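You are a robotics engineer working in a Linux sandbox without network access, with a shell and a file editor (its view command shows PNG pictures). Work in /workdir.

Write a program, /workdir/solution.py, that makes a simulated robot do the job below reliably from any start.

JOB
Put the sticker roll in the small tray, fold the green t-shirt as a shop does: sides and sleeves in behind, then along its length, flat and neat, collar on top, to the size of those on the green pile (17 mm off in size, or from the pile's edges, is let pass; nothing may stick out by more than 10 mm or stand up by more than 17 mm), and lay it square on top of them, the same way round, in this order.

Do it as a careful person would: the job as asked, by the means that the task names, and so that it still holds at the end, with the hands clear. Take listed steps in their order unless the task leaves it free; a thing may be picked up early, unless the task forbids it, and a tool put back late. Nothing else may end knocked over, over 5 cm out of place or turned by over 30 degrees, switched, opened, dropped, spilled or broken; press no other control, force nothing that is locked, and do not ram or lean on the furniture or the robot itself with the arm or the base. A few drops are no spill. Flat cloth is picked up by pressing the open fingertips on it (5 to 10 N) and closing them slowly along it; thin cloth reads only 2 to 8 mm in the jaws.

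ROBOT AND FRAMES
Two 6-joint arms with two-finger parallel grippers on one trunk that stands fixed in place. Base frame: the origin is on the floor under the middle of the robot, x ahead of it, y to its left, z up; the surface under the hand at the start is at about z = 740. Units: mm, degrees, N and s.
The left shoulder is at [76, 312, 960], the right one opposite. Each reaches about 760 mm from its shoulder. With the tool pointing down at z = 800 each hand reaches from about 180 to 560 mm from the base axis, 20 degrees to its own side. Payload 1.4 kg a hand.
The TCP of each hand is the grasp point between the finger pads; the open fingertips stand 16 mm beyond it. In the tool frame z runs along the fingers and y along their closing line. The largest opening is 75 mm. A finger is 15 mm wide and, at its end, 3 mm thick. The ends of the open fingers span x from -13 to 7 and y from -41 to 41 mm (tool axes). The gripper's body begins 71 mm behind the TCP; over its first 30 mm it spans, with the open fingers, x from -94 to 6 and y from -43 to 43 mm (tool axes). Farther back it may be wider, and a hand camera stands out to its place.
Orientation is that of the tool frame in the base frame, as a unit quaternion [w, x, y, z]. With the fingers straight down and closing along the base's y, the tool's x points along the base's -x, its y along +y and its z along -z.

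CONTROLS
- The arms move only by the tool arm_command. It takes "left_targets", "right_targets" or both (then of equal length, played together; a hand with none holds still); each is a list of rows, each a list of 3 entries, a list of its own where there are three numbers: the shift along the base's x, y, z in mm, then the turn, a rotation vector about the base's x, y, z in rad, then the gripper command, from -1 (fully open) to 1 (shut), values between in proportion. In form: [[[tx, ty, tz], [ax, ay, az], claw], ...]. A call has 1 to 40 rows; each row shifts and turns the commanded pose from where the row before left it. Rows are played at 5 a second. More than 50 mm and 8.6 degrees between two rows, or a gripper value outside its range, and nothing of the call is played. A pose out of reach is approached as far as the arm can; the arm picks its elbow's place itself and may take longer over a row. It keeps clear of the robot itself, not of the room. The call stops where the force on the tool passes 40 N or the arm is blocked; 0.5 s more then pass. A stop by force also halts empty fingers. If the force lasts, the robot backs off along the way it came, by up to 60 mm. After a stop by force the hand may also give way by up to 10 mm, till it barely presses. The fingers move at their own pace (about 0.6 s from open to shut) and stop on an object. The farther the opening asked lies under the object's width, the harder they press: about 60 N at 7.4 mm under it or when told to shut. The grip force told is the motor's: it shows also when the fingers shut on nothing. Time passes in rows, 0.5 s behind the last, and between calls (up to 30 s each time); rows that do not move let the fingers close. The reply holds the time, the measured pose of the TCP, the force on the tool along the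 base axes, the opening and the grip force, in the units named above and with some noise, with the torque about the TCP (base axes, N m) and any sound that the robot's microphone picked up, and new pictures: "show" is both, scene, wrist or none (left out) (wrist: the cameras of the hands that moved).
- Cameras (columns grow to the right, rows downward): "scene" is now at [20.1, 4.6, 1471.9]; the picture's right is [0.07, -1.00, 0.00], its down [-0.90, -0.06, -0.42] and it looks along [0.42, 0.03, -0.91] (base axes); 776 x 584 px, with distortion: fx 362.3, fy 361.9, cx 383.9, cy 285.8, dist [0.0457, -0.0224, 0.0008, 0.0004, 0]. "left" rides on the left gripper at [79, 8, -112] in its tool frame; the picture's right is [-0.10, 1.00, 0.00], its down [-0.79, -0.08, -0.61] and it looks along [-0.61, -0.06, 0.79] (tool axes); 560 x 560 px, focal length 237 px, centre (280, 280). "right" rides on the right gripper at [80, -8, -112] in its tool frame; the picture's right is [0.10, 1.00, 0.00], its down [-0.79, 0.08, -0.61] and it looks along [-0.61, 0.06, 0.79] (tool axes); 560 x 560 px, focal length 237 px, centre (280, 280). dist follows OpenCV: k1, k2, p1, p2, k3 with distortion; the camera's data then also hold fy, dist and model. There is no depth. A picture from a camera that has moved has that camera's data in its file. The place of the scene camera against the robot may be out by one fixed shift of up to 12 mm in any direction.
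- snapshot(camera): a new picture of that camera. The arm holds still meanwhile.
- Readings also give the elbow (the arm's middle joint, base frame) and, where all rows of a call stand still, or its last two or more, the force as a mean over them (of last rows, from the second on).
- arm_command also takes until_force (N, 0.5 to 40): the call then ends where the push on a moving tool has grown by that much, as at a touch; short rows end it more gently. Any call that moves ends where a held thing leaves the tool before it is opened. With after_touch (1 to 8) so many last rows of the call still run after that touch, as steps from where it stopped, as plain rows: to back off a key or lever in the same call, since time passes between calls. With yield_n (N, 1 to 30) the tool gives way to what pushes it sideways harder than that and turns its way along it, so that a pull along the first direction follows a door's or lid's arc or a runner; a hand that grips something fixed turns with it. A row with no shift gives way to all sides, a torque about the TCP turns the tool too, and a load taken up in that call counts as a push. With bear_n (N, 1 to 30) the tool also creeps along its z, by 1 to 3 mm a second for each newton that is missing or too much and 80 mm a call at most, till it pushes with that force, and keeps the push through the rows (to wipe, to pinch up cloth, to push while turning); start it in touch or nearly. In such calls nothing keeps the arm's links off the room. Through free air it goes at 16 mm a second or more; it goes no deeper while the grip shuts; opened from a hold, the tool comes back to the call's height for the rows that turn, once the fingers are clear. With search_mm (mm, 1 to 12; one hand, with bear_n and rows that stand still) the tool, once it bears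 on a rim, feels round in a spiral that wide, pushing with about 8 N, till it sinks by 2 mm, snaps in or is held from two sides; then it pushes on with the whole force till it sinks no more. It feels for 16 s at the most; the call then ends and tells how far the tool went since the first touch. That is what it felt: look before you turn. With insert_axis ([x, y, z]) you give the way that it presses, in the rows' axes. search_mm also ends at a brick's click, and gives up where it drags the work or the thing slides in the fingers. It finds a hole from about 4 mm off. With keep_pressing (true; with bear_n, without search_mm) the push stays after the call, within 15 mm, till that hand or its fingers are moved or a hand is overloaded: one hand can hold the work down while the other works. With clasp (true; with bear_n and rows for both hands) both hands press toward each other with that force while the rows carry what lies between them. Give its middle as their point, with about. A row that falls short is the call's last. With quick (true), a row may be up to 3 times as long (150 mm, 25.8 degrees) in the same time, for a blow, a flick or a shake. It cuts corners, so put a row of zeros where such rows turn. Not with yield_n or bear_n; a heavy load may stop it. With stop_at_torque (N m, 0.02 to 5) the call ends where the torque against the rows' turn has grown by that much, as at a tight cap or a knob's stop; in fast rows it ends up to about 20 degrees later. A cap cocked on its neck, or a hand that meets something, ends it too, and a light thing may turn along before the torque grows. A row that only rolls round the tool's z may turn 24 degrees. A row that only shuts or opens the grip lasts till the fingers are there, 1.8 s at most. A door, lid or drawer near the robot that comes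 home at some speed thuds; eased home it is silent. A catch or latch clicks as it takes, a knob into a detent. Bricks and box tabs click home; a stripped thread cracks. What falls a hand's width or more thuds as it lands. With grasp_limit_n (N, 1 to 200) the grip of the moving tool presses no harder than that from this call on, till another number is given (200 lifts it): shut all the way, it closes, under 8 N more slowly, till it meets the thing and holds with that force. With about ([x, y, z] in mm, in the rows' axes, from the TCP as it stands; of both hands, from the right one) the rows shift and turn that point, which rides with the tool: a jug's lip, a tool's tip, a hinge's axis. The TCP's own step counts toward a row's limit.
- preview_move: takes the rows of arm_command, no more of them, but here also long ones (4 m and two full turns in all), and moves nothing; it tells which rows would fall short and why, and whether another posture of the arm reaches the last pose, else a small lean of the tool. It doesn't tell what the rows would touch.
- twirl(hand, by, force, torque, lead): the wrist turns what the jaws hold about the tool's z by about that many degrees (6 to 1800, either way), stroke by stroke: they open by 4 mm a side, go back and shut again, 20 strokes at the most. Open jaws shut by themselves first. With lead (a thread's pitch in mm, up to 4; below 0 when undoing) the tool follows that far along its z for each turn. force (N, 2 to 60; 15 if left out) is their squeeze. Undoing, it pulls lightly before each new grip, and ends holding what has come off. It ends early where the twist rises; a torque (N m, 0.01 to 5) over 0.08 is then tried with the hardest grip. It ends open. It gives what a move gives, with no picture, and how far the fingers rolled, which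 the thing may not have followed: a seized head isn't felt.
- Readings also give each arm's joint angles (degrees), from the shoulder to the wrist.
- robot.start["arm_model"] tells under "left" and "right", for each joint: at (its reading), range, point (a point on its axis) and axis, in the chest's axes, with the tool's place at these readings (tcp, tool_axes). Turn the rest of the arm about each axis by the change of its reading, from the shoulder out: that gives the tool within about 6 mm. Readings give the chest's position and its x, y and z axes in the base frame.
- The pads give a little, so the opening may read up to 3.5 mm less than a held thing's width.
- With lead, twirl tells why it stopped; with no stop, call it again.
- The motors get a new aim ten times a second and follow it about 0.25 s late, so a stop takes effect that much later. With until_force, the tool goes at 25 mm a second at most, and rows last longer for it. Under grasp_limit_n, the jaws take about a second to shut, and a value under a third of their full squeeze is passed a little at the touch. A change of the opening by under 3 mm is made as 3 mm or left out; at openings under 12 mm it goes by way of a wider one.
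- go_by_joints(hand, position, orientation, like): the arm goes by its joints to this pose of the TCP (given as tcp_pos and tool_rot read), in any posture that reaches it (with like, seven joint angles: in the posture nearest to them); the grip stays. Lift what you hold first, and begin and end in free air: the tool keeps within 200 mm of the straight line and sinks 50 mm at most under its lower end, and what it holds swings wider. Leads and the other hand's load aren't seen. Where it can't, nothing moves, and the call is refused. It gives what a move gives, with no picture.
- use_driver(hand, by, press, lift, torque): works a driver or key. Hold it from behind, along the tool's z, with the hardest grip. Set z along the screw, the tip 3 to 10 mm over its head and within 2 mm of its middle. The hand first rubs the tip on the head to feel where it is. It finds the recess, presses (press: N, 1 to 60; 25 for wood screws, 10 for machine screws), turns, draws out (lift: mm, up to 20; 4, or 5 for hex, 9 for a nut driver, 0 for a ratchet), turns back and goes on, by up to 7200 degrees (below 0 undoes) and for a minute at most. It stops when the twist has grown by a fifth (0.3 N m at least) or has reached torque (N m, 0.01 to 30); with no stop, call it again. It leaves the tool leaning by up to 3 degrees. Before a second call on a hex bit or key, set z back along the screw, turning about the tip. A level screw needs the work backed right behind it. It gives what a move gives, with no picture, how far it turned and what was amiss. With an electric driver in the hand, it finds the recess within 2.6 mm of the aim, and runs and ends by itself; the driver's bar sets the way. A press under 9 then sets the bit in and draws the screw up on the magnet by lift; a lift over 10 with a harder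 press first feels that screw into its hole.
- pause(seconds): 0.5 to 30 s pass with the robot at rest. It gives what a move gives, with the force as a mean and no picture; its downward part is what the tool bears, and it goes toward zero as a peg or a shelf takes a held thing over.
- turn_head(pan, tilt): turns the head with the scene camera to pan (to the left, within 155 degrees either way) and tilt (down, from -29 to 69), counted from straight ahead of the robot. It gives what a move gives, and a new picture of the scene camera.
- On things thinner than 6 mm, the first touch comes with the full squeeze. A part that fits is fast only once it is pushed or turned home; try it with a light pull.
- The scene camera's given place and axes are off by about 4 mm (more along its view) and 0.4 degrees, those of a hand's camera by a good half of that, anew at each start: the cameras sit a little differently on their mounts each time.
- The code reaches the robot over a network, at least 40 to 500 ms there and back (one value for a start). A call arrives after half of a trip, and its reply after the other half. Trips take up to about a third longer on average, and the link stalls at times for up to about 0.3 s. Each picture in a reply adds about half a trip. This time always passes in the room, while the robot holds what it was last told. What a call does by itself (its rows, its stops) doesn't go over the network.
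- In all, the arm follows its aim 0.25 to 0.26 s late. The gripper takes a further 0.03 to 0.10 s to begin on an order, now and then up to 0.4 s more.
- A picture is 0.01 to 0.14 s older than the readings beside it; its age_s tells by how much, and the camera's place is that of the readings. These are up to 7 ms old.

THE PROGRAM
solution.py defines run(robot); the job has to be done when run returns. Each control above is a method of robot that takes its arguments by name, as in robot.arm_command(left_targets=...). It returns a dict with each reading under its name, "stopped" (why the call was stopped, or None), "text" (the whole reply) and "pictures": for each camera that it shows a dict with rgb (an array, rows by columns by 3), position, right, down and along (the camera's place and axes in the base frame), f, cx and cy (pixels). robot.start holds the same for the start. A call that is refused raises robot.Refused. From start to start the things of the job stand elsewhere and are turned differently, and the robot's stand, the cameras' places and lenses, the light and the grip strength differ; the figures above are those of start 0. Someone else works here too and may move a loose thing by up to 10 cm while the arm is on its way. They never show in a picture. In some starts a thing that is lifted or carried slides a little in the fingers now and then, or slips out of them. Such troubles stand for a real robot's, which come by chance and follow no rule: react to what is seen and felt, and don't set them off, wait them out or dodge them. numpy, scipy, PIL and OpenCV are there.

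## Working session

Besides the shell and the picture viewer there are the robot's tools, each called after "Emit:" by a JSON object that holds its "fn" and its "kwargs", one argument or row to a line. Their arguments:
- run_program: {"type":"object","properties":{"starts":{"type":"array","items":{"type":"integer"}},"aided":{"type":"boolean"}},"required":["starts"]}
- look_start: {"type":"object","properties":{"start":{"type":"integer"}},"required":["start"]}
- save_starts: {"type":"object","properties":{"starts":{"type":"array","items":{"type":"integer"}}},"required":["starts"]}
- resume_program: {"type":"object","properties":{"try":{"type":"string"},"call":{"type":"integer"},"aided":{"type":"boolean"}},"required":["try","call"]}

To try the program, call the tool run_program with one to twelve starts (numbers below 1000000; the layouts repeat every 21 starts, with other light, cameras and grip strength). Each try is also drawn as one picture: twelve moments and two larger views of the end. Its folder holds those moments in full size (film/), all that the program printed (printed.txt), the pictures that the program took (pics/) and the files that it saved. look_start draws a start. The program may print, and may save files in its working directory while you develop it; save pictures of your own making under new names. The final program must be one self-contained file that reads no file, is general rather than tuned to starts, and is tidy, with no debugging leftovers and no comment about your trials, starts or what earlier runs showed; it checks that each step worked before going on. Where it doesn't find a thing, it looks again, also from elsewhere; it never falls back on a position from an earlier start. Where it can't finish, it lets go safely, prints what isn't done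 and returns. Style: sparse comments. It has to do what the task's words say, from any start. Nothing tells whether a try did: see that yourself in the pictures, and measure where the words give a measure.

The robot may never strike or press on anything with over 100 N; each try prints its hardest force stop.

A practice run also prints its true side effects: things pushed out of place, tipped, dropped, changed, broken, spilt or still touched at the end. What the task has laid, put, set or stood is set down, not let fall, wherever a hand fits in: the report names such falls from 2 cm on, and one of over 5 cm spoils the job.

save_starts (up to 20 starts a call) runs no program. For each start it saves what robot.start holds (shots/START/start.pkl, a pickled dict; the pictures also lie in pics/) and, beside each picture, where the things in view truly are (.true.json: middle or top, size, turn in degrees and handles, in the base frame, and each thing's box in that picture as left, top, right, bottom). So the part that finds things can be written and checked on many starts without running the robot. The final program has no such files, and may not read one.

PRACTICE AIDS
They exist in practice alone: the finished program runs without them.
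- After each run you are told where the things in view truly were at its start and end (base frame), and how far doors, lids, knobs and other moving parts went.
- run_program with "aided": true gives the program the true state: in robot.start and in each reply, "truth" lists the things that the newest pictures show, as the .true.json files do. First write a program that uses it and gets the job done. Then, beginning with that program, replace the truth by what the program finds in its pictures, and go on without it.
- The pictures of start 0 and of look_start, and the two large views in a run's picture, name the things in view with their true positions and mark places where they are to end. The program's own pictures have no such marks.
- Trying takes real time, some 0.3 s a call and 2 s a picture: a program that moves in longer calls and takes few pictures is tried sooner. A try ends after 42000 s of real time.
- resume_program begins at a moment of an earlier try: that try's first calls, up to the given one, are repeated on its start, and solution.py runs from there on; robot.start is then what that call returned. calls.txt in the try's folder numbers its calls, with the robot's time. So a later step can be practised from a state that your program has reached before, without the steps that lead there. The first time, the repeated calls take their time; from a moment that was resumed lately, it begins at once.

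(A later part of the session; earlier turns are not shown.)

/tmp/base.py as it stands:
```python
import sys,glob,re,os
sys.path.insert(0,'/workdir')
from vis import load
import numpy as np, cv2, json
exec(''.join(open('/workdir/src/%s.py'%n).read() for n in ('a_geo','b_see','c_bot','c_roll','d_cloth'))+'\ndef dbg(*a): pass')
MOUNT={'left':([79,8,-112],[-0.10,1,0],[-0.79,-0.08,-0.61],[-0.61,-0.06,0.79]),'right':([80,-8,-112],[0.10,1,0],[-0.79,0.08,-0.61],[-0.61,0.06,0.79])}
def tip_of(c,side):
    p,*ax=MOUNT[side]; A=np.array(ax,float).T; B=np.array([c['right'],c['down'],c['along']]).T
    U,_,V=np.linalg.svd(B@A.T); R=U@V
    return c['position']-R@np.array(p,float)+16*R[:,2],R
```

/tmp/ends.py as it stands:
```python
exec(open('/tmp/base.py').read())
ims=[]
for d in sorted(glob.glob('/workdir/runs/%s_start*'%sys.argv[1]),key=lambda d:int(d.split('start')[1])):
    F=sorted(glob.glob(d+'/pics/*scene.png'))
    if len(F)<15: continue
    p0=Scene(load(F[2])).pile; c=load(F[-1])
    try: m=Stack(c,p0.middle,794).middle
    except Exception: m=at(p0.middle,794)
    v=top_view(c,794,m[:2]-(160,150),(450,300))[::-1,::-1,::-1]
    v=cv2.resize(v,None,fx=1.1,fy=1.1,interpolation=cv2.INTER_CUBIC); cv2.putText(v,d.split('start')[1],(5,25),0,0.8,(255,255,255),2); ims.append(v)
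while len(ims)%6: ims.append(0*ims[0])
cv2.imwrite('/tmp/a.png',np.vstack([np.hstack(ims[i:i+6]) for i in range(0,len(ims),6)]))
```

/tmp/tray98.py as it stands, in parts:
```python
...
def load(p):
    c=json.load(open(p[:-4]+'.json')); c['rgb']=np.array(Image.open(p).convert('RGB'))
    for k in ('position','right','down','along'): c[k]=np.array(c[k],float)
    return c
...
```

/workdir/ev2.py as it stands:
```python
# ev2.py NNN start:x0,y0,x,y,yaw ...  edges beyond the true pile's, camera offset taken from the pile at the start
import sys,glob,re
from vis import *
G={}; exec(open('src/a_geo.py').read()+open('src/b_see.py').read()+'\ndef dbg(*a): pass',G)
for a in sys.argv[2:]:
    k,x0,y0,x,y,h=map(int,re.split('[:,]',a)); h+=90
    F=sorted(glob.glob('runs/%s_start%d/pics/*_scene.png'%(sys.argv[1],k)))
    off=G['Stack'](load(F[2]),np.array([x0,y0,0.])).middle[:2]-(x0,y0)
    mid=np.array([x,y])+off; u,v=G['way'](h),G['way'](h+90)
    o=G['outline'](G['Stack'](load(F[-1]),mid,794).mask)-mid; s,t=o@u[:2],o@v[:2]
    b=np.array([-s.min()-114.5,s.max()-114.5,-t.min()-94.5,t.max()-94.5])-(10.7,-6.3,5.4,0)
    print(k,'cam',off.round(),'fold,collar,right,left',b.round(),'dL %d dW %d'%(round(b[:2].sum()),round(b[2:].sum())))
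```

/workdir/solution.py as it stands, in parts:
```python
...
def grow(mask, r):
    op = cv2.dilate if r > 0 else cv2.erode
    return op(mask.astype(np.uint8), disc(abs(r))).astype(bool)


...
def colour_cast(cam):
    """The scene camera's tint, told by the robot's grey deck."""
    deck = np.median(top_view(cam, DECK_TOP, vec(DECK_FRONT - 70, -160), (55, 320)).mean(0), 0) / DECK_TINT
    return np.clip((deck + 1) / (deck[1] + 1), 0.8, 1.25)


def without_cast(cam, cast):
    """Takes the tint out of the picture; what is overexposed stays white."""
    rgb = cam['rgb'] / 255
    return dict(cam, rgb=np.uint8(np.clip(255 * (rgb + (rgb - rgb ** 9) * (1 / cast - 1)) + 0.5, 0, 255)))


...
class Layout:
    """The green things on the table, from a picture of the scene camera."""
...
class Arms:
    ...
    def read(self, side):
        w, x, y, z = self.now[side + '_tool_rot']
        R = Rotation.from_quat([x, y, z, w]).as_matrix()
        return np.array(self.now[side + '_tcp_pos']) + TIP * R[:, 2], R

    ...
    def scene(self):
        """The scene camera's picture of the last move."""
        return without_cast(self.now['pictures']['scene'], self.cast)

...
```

```bash
cd /workdir; python3 /tmp/ends.py 063; cp /tmp/a.png /tmp/ends063.png; python3 /tmp/wstat.py 063 2>/dev/null; for a in 199:428,-297,424,-304,-88 200:423,-410,431,-394,-89 201:448,-333,447,-325,-86 202:437,-322,428,-308,-86 203:446,-491,456,-482,-92 204:394,-313,388,-311,-96 205:430,-314,426,-314,-79 206:383,-299,384,-298,-107 208:462,-289,456,-284,-79 209:411,-398,414,-405,-80 210:395,-293,393,-284,-84; do python3 ev2.py 063 $a 2>&1 | tail -1; done; ls runs/063_start207/pics/*scene.png; grep -n "do not both show" -B12 -A18 solution.py; cat > /tmp/v207.py <<'E'
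exec(open('/tmp/base.py').read())
F=sorted(glob.glob('/workdir/runs/063_start207/pics/*scene.png'))
cam=load(F[2]); cast=colour_cast(cam); print(cast)
rows=[]
for c in cam,without_cast(cam,cast):
    L=Layout(c); print(len(L.parts),[int(p.sum()) for p in L.parts])
    m=np.zeros_like(L.rgb); m[L.colours.wood]=(120,60,0); m[L.colours.green]=(0,90,0)
    for p in L.parts: m[p&~grow(p,-2)]=255
    rows.append(np.hstack([L.rgb[::-1,::-1],m[::-1,::-1]]))
cv2.imwrite('/tmp/b.png',cv2.resize(np.vstack(rows)[...,::-1],None,fx=.62,fy=.62,interpolation=cv2.INTER_AREA))
E
python3 /tmp/v207.py
```

```text
063_199 one ([257, 251, 255], 98, 8) strip [175, 172, 172, 174, 181] spot 93/84 lay [198] end [163, 168, 182, 178] b [11, 2, 7, -7] dL 13 dW 0
063_200 one ([253, 252, 253], 94, 11) strip [179, 176, 175, 179, 189] spot 92/91 lay [211] end [173, 177, 192, 192] b [5, -5, -4, 14] dL 0 dW 10
063_201 one ([258, 252, 252], 90, 10) strip [172, 167, 168, 170, 178] spot 86/87 lay [183] end [164, 168, 180, 185] b [-3, 3, -1, 1] dL 0 dW 0
063_202 one ([253, 254, 256], 91, 10) strip [176, 176, 176, 176, 185] spot 82/96 lay [200] end [146, 173, 186, 194] b [-19, 4, -5, 11] dL -15 dW 5
063_203 one ([256, 254, 252], 91, 9) strip [190, 180, 177, 175, 185] spot 88/90 lay [182] end [167, 170, 179, 185] b [1, -3, -12, 9] dL -1 dW -2
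063_204 one ([253, 257, 259], 94, 11) strip [172, 166, 163, 162, 165] spot 77/86 lay [177] end [156, 159, 167, 175] b [-2, 0, -1, -10] dL -1 dW -11
063_205 one ([254, 253, 254], 97, 8) strip [177, 176, 172, 171, 178] spot 91/83 lay [207] end [167, 168, 193, 195] b [3, 2, 6, 4] dL 5 dW 9
063_206 one ([254, 246, 250], 93, 9) strip [171, 172, 173, 170, 176] spot 87/85 lay [200, 200] end [168, 169, 183, 190] b [4, -4, 2, 1] dL 0 dW 3
/workdir/runs/063_start207 IndexError('list index out of range')
063_208 one ([259, 254, 254], 96, 10) strip [169, 173, 170, 169, 173] spot 83/88 lay [170, 170] end [168, 161, 171, 175] b [1, -4, -10, -3] dL -3 dW -13
063_209 one ([258, 258, 260], 92, 11) strip [171, 167, 166, 164, 173] spot 77/89 lay [189] end [160, 159, 175, 188] b [-2, -5, -3, 2] dL -6 dW 0
063_210 one ([251, 253, 255], 94, 10) strip [177, 175, 174, 173, 179] spot 90/85 lay [196] end [172, 174, 183, 185] b [3, -1, -8, 7] dL 1 dW 0
199 cam [-1. -0.] fold,collar,right,left [ 7.  4.  3. -3.] dL 11 dW 0
200 cam [-1.  7.] fold,collar,right,left [ 1. -0.  3.  8.] dL 1 dW 10
201 cam [-0. -1.] fold,collar,right,left [ 5.  4. -3.  1.] dL 9 dW -1
202 cam [ 1. 11.] fold,collar,right,left [-25.  10.   0.   6.] dL -15 dW 6
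203 cam [-7.  7.] fold,collar,right,left [-5.  2. -7.  7.] dL -4 dW 0
204 cam [16. -5.] fold,collar,right,left [-7.  4. -2. -8.] dL -4 dW -10
205 cam [0. 1.] fold,collar,right,left [-2.  4.  7.  4.] dL 2 dW 11
206 cam [4. 5.] fold,collar,right,left [-0. -0.  1.  3.] dL 0 dW 4
208 cam [-6.  0.] fold,collar,right,left [-5.  2. -6. -7.] dL -3 dW -13
209 cam [11. -2.] fold,collar,right,left [-1. -2. -4.  4.] dL -3 dW -1
210 cam [-0.  9.] fold,collar,right,left [-1.  3. -3.  3.] dL 2 dW 0
runs/063_start207/pics/000_scene.png
runs/063_start207/pics/005_scene.png
runs/063_start207/pics/006_scene.png
runs/063_start207/pics/007_scene.png
runs/063_start207/pics/008_scene.png
runs/063_start207/pics/009_scene.png
runs/063_start207/pics/010_scene.png
runs/063_start207/pics/011_scene.png
runs/063_start207/pics/012_scene.png
runs/063_start207/pics/013_scene.png
runs/063_start207/pics/014_scene.png
runs/063_start207/pics/015_scene.png
944-
945-def set_roll(arms, side, held, goal):
946-    R = arms.pose(side)[1]
947-    arms.move({side: (goal - 3 * UP + R @ held, R)}, step=11, level=True, rest=1, show='wrist')
948-
949-
950-class Scene:
951-    """All the things of the job before the folding."""
952-
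953-    def __init__(self, cam):
954-        layout = Layout(cam)
955-        if len(layout.parts) < 2:
956:            raise Failed('the shirt and the pile do not both show')
957-        self.cloth = layout.parts[0]
958-        hue = layout.colours.hue
959-        self.plain = self.cloth & (hue > 0.6 * np.median(hue[self.cloth]))
960-        self.pile = Stack(cam, points(layout.parts[1]).mean(0))
961-        self.roll, self.tray = find_roll(cam), find_tray(cam)
962-        if self.roll is None or self.tray is None:
963:            raise Failed('the roll and the tray do not both show')
964-
965-
966-def in_tray(roll, tray):
967-    return roll is not None and tray is not None and np.linalg.norm((roll - tray)[:2]) < 36
968-
969-
970-def keep_off(arms, pile, tray=None):
971-    arms.blocks['pile'] = at(pile.middle, pile.middle[2] + 4), pile.u, PILE_LENGTH, PILE_WIDTH
972-    if tray is not None:
973-        arms.blocks['tray'] = tray + ROLL_HEIGHT * UP, way(0), TRAY_SIDE, TRAY_SIDE
974-
975-
976-def stow_roll(arms):
977-    """Puts the roll in the tray; where no hand reaches both, one stands it on plain cloth for the other."""
978-    for _ in range(8):
979-        scene = arms.look(Scene)
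980-        keep_off(arms, scene.pile, scene.tray)
981-        if in_tray(scene.roll, scene.tray):
[1.02330299 1.         0.98343479]
1 [76358]
1 [88173]
```

View /tmp/b.png

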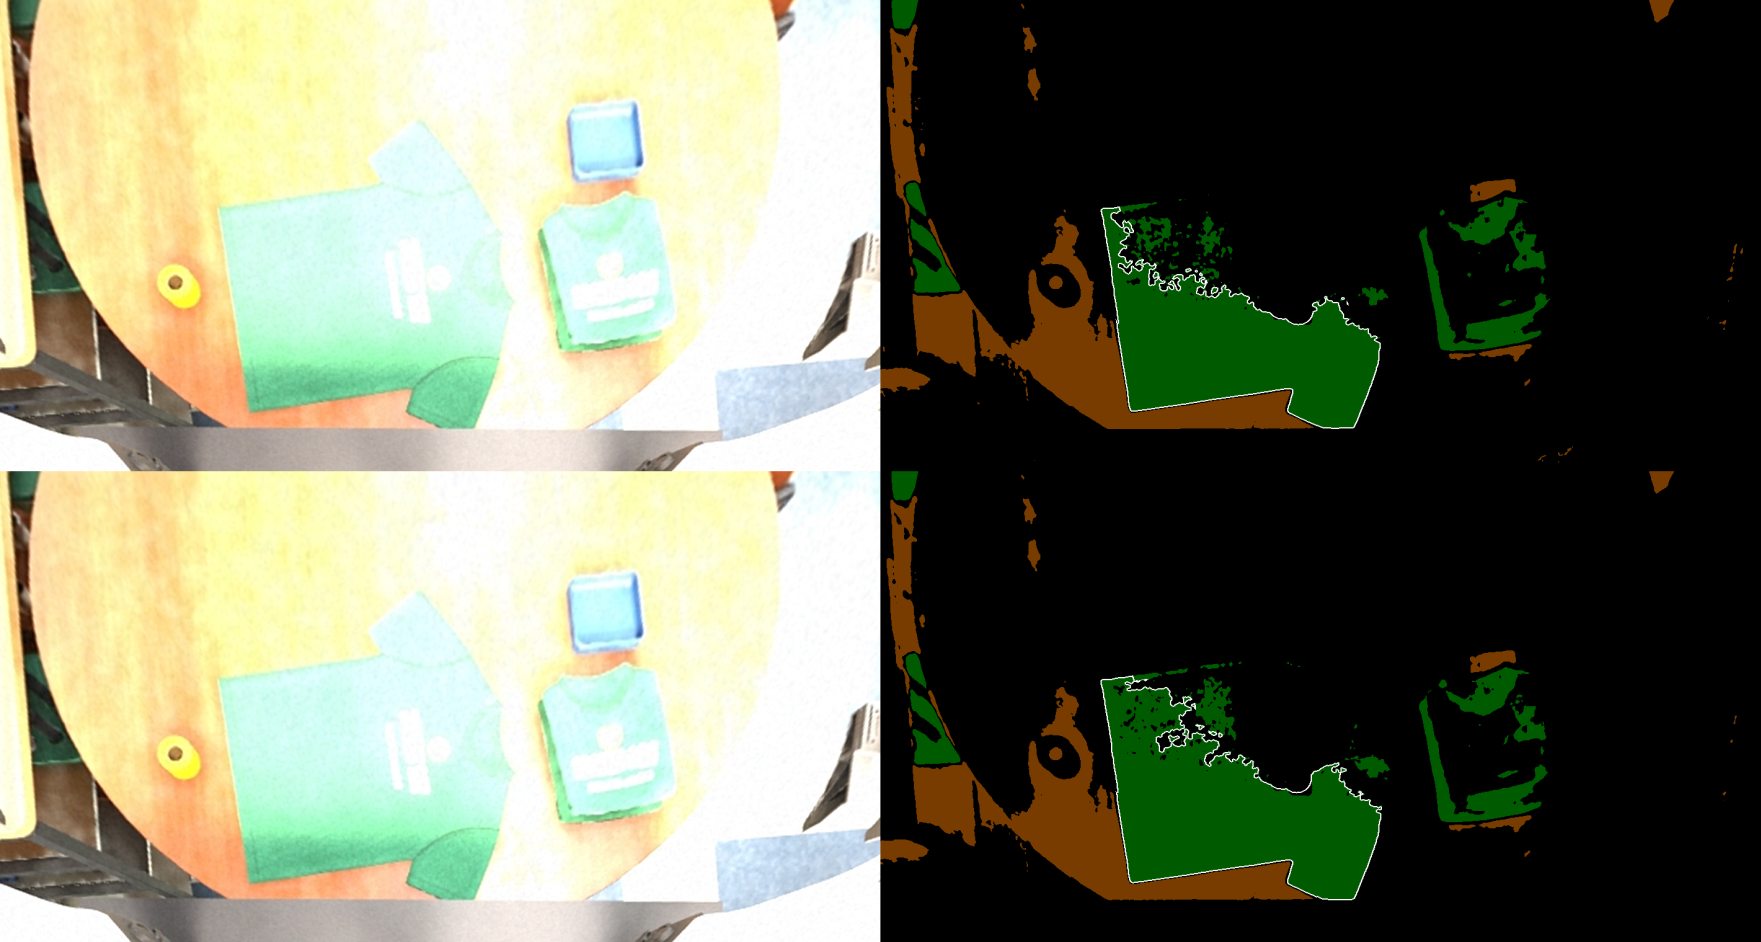

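View /tmp/ends063.png

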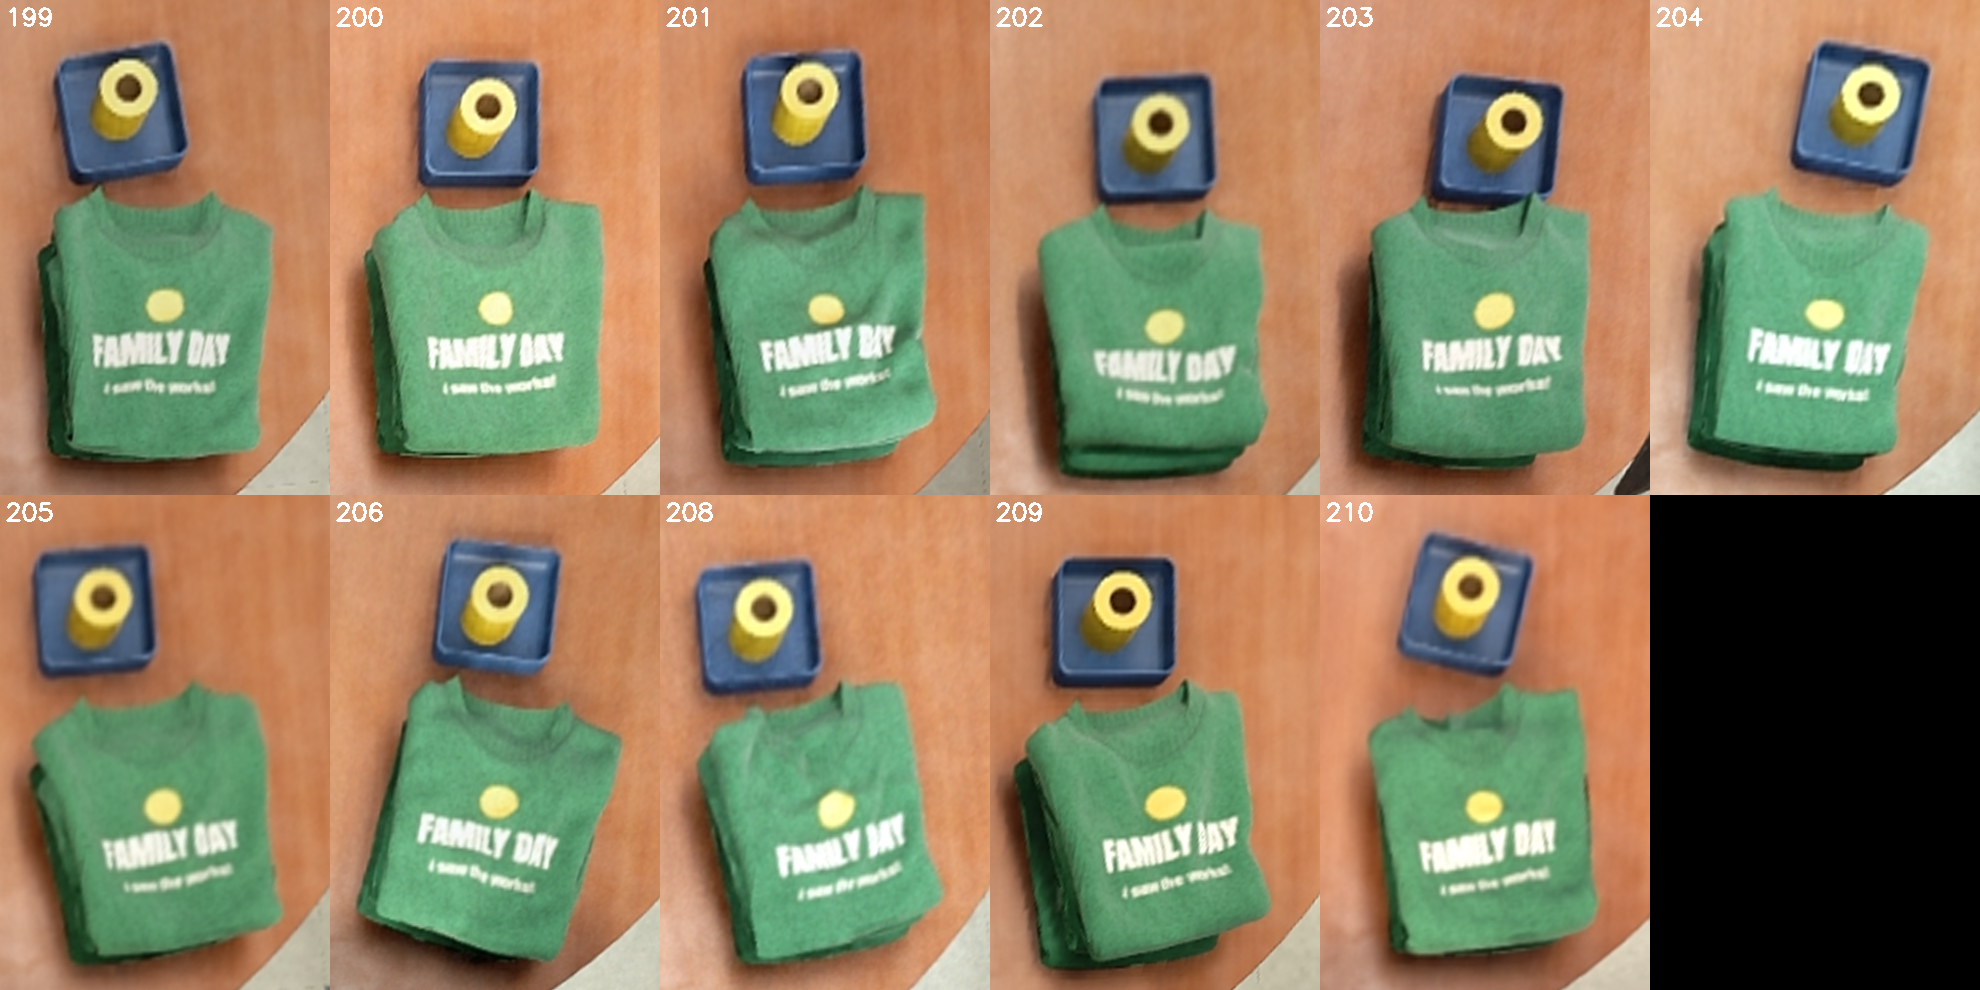

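```bash
cd /workdir && python3 - <<'E'
import cv2,glob,numpy as np
d='runs/063_start207/pics/'
F=[d+n for n in ('000_scene.png','006_scene.png','009_scene.png','013_scene.png','015_scene.png','000_left.png','000_right.png')]+sorted(glob.glob('runs/063_start207/film/*.png'))[-1:]
I=[cv2.resize(cv2.imread(f),(480,400),interpolation=cv2.INTER_AREA) for f in F]
cv2.imwrite('/tmp/b.png',np.vstack([np.hstack(I[:4]),np.hstack(I[4:])]))
import re
for c in ('scene','left','right'):
    R={}
    for f in glob.glob('runs/*/pics/000_%s.png'%c)+glob.glob('shots/*/pics/000_%s.png'%c):
        k=re.findall(r'(\d+)/pics',f)[0]
        if k not in R: R[k]=(cv2.imread(f).max(2)>250).mean()
    print(c,len(R),[(k,round(v,2)) for k,v in sorted(R.items(),key=lambda kv:-kv[1])[:8]])
E
```

```text
scene 192 [('207', np.float64(0.39)), ('95', np.float64(0.19)), ('114', np.float64(0.17)), ('128', np.float64(0.16)), ('77', np.float64(0.12)), ('57', np.float64(0.12)), ('111', np.float64(0.11)), ('101', np.float64(0.11))]
left 192 [('151', np.float64(0.31)), ('95', np.float64(0.3)), ('72', np.float64(0.28)), ('146', np.float64(0.25)), ('135', np.float64(0.22)), ('25', np.float64(0.21)), ('181', np.float64(0.19)), ('79', np.float64(0.16))]
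right 192 [('56', np.float64(0.4)), ('78', np.float64(0.39)), ('200', np.float64(0.31)), ('2', np.float64(0.22)), ('23', np.float64(0.21)), ('3', np.float64(0.19)), ('165', np.float64(0.18)), ('100', np.float64(0.18))]
```

View /tmp/b.png

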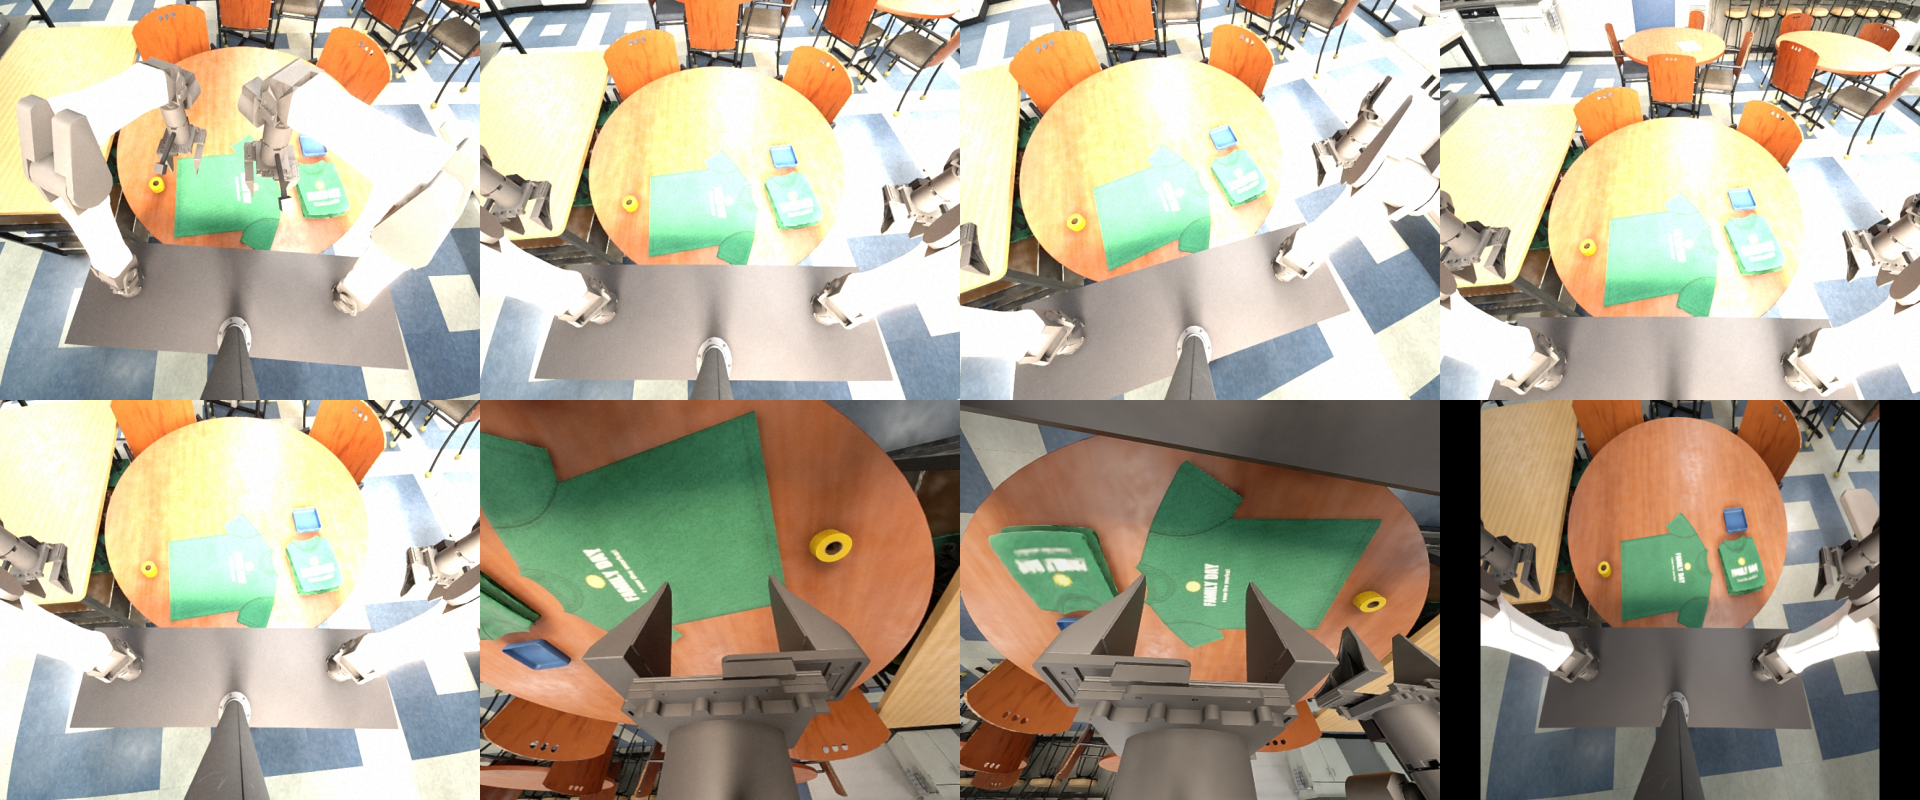

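```bash
cd /workdir && sed -n 845,945p solution.py; sed -n 976,1012p solution.py
```

```text
def window(near, reach):
    return (GRID, GRID_SHAPE) if near is None else (near[:2] - reach, (2 * reach, 2 * reach))


def yellowness(rgb):
    r, g, b = cv2.split(rgb.astype(np.float32))
    return np.maximum(np.minimum(r, 1.4 * g - 0.4 * r) - b, 0)


def find_roll(cam, near=None):
    """Place of the roll, whose top is a yellow ring round a dark hole; None if it does not show."""
    corner, shape = window(near, 170)
    foot = TABLE if near is None else near[2]
    rgb = top_view(cam, foot + ROLL_HEIGHT, corner, shape)
    yellow, g = yellowness(rgb), rgb[..., 1]
    radius = np.hypot(*np.mgrid[-38:39, -38:39])
    bands = [np.float32((radius >= inner) & (radius < outer)) for inner, outer in ((0, 8), (15, 23), (31, 38))]
    hole, ring, around = (cv2.filter2D(np.dstack([yellow, g]), -1, band / band.sum()) for band in bands)
    score = (np.maximum(ring - np.maximum(hole, around), 0) / (ring + 50)).mean(2) * np.minimum(ring[..., 0] / 40, 1)
    best = np.unravel_index(score.argmax(), shape)
    if score[best] < (0.18 if near is None else 0.15):
        return None
    dark = np.argwhere(yellow + g < (ring[best] + hole[best]).mean())
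    return at(corner + dark[np.linalg.norm(dark - best, axis=1) < 18].mean(0), foot)


def range_roll(cam, place):
    """The roll's foot, its distance from the camera told by the size of the rim of its top."""
    eye, top = cam['position'], place + ROLL_HEIGHT * UP
    radii = np.arange(17, 36, 0.25)
    for _ in range(2):
        spokes = np.array([way(heading(top - eye) + a) for a in range(-100, 101, 4)])
        uv = project(cam, top + radii[:, None] * spokes[:, None])
        yellow = yellowness(cv2.remap(np.ascontiguousarray(cam['rgb']), uv[..., 0], uv[..., 1], cv2.INTER_LINEAR))
        rim = radii[ndi.gaussian_filter1d(yellow, 3, order=1).argmin(1), None] * spokes[:, :2]
        fit = least_squares(lambda x: np.linalg.norm(rim - x[:2], axis=1) - x[2], (0, 0, ROLL_RADIUS), loss='cauchy', f_scale=0.5)
        if np.median(np.abs(fit.fun)) > 1 or abs(fit.x[2] - ROLL_RADIUS) > 6:
            return place
        top = eye + (top + at(fit.x, 0) - eye) * ROLL_RADIUS / fit.x[2]
    return top - ROLL_HEIGHT * UP


def find_tray(cam, near=None):
    """Middle of the tray's floor; None if the whole tray does not show."""
    corner, shape = window(near, 210)
    colours = Colours(top_view(cam, (TABLE + TRAY_RIM) / 2, corner, shape), 1.5)
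    for part in map(hull, blobs(opened(colours.blue, 2), 3500)):
        middle, size, _ = cv2.minAreaRect(np.argwhere(part).astype(np.float32))
        on_table = colours.wood[grow(part, 16) & ~grow(part, 7)].mean()
        if min(size) > TRAY_SIDE - 10 and max(size) < TRAY_SIDE + 55 and on_table > (0.6 if near is None else 0.3):
            return at(corner + middle, TRAY_FLOOR)
    return None


def take_roll(arms, side, place, lean, cloth):
    """Picks the roll up, steering by the hand's camera; gives the fingertips' place from its foot, in tool axes."""
    def over(height, **options):
        R = tool(heading(SHOULDER[side] - place), lean)
        arms.move({side: (place + height * UP + R @ vec(3, 0, 9), R)}, level=True, rest=1, **options)

    arms.travel({side: (place + 130 * UP, tool(heading(SHOULDER[side] - place), lean))}, opening=75, rest=1, show='wrist')
    arms.locate(side, lambda *view: fit_outline(*view, distance_field(cloth), CLOTH, False))
    for look in range(5):
        cam = arms.camera(side)
        seen = find_roll(cam, place)
        if seen is None:
            raise Failed('the hand does not see the roll')
        seen = range_roll(cam, seen)
        off, place = np.linalg.norm(seen - place), seen
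        if look and off < 12:
            break
        over(70, show='wrist')
    else:
        raise Failed('the roll does not stay in its place')
    over(52)
    over(20, step=14, show='wrist')
    arms.fingers([side], [0], grasp_limit_n=20)
    if not 42 < arms.width(side) < 58:
        raise Failed('the fingers missed the roll')
    tip, R = arms.pose(side)
    # Slowly and with pauses, so that cloth under the roll does not come along.
    for _ in range(3):
        arms.nudge({side: 14 * UP}, [0] * 3)
    return (tip - at(place, TABLE)) @ R


def bring_roll(arms, side, held, route, lean):
    """Carries the roll level over the places of the route."""
    tip, R = arms.pose(side)
    places, stations = [tip - R @ held], []
    for goal in route:
        places += list(np.linspace(places[-1], goal, int(np.linalg.norm(goal - places[-1]) / 60) + 2)[1:])
    for p in places:
        R = tool(heading(SHOULDER[side] - p), lean)
        stations.append(({side: at(p, max(TRAY_RIM, arms.ground(p, 95)) + 18) + R @ held}, {side: R}))
    arms.carry(stations, step=32, level=True, rest=1)
    if arms.width(side) < 35:
        raise Failed('the roll slipped out of the fingers')


def set_roll(arms, side, held, goal):
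def stow_roll(arms):
    """Puts the roll in the tray; where no hand reaches both, one stands it on plain cloth for the other."""
    for _ in range(8):
        scene = arms.look(Scene)
        keep_off(arms, scene.pile, scene.tray)
        if in_tray(scene.roll, scene.tray):
            return scene
        reach = {s: np.linalg.norm((np.array([scene.roll, scene.tray]) - SHOULDER[s])[:, :2], axis=1) for s in SIDES}
        side = min(SIDES, key=lambda s: reach[s].max())
        direct = reach[side].max() < 720 and (reach[side][0] < 620 or reach[side][0] == min(r[0] for r in reach.values()))
        past_pile, detour = at(scene.pile.middle + 174 * scene.pile.u + 154 * scene.pile.v, TABLE), []
        if direct:
            goal = scene.tray
            if np.linalg.norm(past_pile - goal) < np.linalg.norm(scene.roll - goal) - 60:
                detour = [past_pile]
        else:
            side = min(SIDES, key=lambda s: reach[s][0])
            goal = at(min(points(grow(scene.plain, -50))[::7], key=lambda p: np.hypot(p[0] - 430, p[1] - 50)), CLOTH)
        farthest = max(reach[side][0], np.linalg.norm((goal - SHOULDER[side])[:2]))
        lean = float(np.interp(farthest, (460, 600, 720), (0, 28, 50)))
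        try:
            held = take_roll(arms, side, scene.roll, lean, scene.cloth)
            bring_roll(arms, side, held, detour + [goal], lean)
            if direct:
                seen = find_tray(arms.camera(side), goal)
                if seen is not None and np.linalg.norm(seen - goal) > 6:
                    goal = seen if np.linalg.norm(seen - goal) > 25 else goal + 0.8 * (seen - goal)
                    bring_roll(arms, side, held, [goal], lean)
            set_roll(arms, side, held, goal)
        except Failed as e:
            print(f'Trying again: {e}.')
        arms.fingers([side], [70], grasp_limit_n=200)
        tip, R = arms.pose(side)
        arms.move({side: (tip + 70 * UP, R)}, step=25)
    raise Failed('the roll could not be brought into the tray')
```

```bash
cd /workdir; cmp solution.py /tmp/solution_v17.py && echo same; wc -l solution.py; ls; ls src; ls -d tries/* 2>/dev/null | tail -3
```

```text
same
1432 solution.py
__pycache__
cal.pkl
cal.py
cal.txt
coll.pkl
crop.py
downs.pkl
e1.py
e2.py
e3.py
ed.py
ev.py
ev2.py
fake.py
final.py
hang.py
hc.py
layouts.pkl
lib.py
mk.sh
mont.py
off.py
om.py
pics
pk.py
prev_s.pkl
reg.pkl
runs
rv.sh
shots
sm.sh
solution.py
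src
src_v1
src_v10
src_v11
src_v12
src_v13
src_v14
src_v15
src_v16
src_v17
src_v2
src_v3
src_v4
src_v5
src_v6
src_v7
src_v8
src_v9
st.py
start0
sum.py
t1.py
t10.py
t11.py
t12.py
t13.py
t14.py
t15.py
t16.py
t17.py
t18.py
t19.py
t2.py
t20.py
t21.py
t22.py
t23.py
t24.py
t25.py
t26.py
t27.py
t28.py
t29.py
t3.py
t30.py
t31.py
t32.py
t33.py
t34.py
t35.py
t36.py
t37.py
t38.py
t39.py
t4.py
t40.py
t41.py
t42.py
t43.py
t44.py
t45.py
t46.py
t47.py
t48.py
t49.py
t5.py
t50.py
t51.py
t52.py
t53.py
t54.py
t55.py
t56.py
t57.py
t6.py
t7.py
t8.py
t9.py
v5.sh
views.sh
vis.py
wc.py
a_geo.py
b_see.py
c_bot.py
c_roll.py
d_cloth.py
dbg.py
e_run.py
x1.py
x10.py
x2.py
x3.py
x4.py
x5.py
x6.py
x7.py
x8.py
x9.py
```

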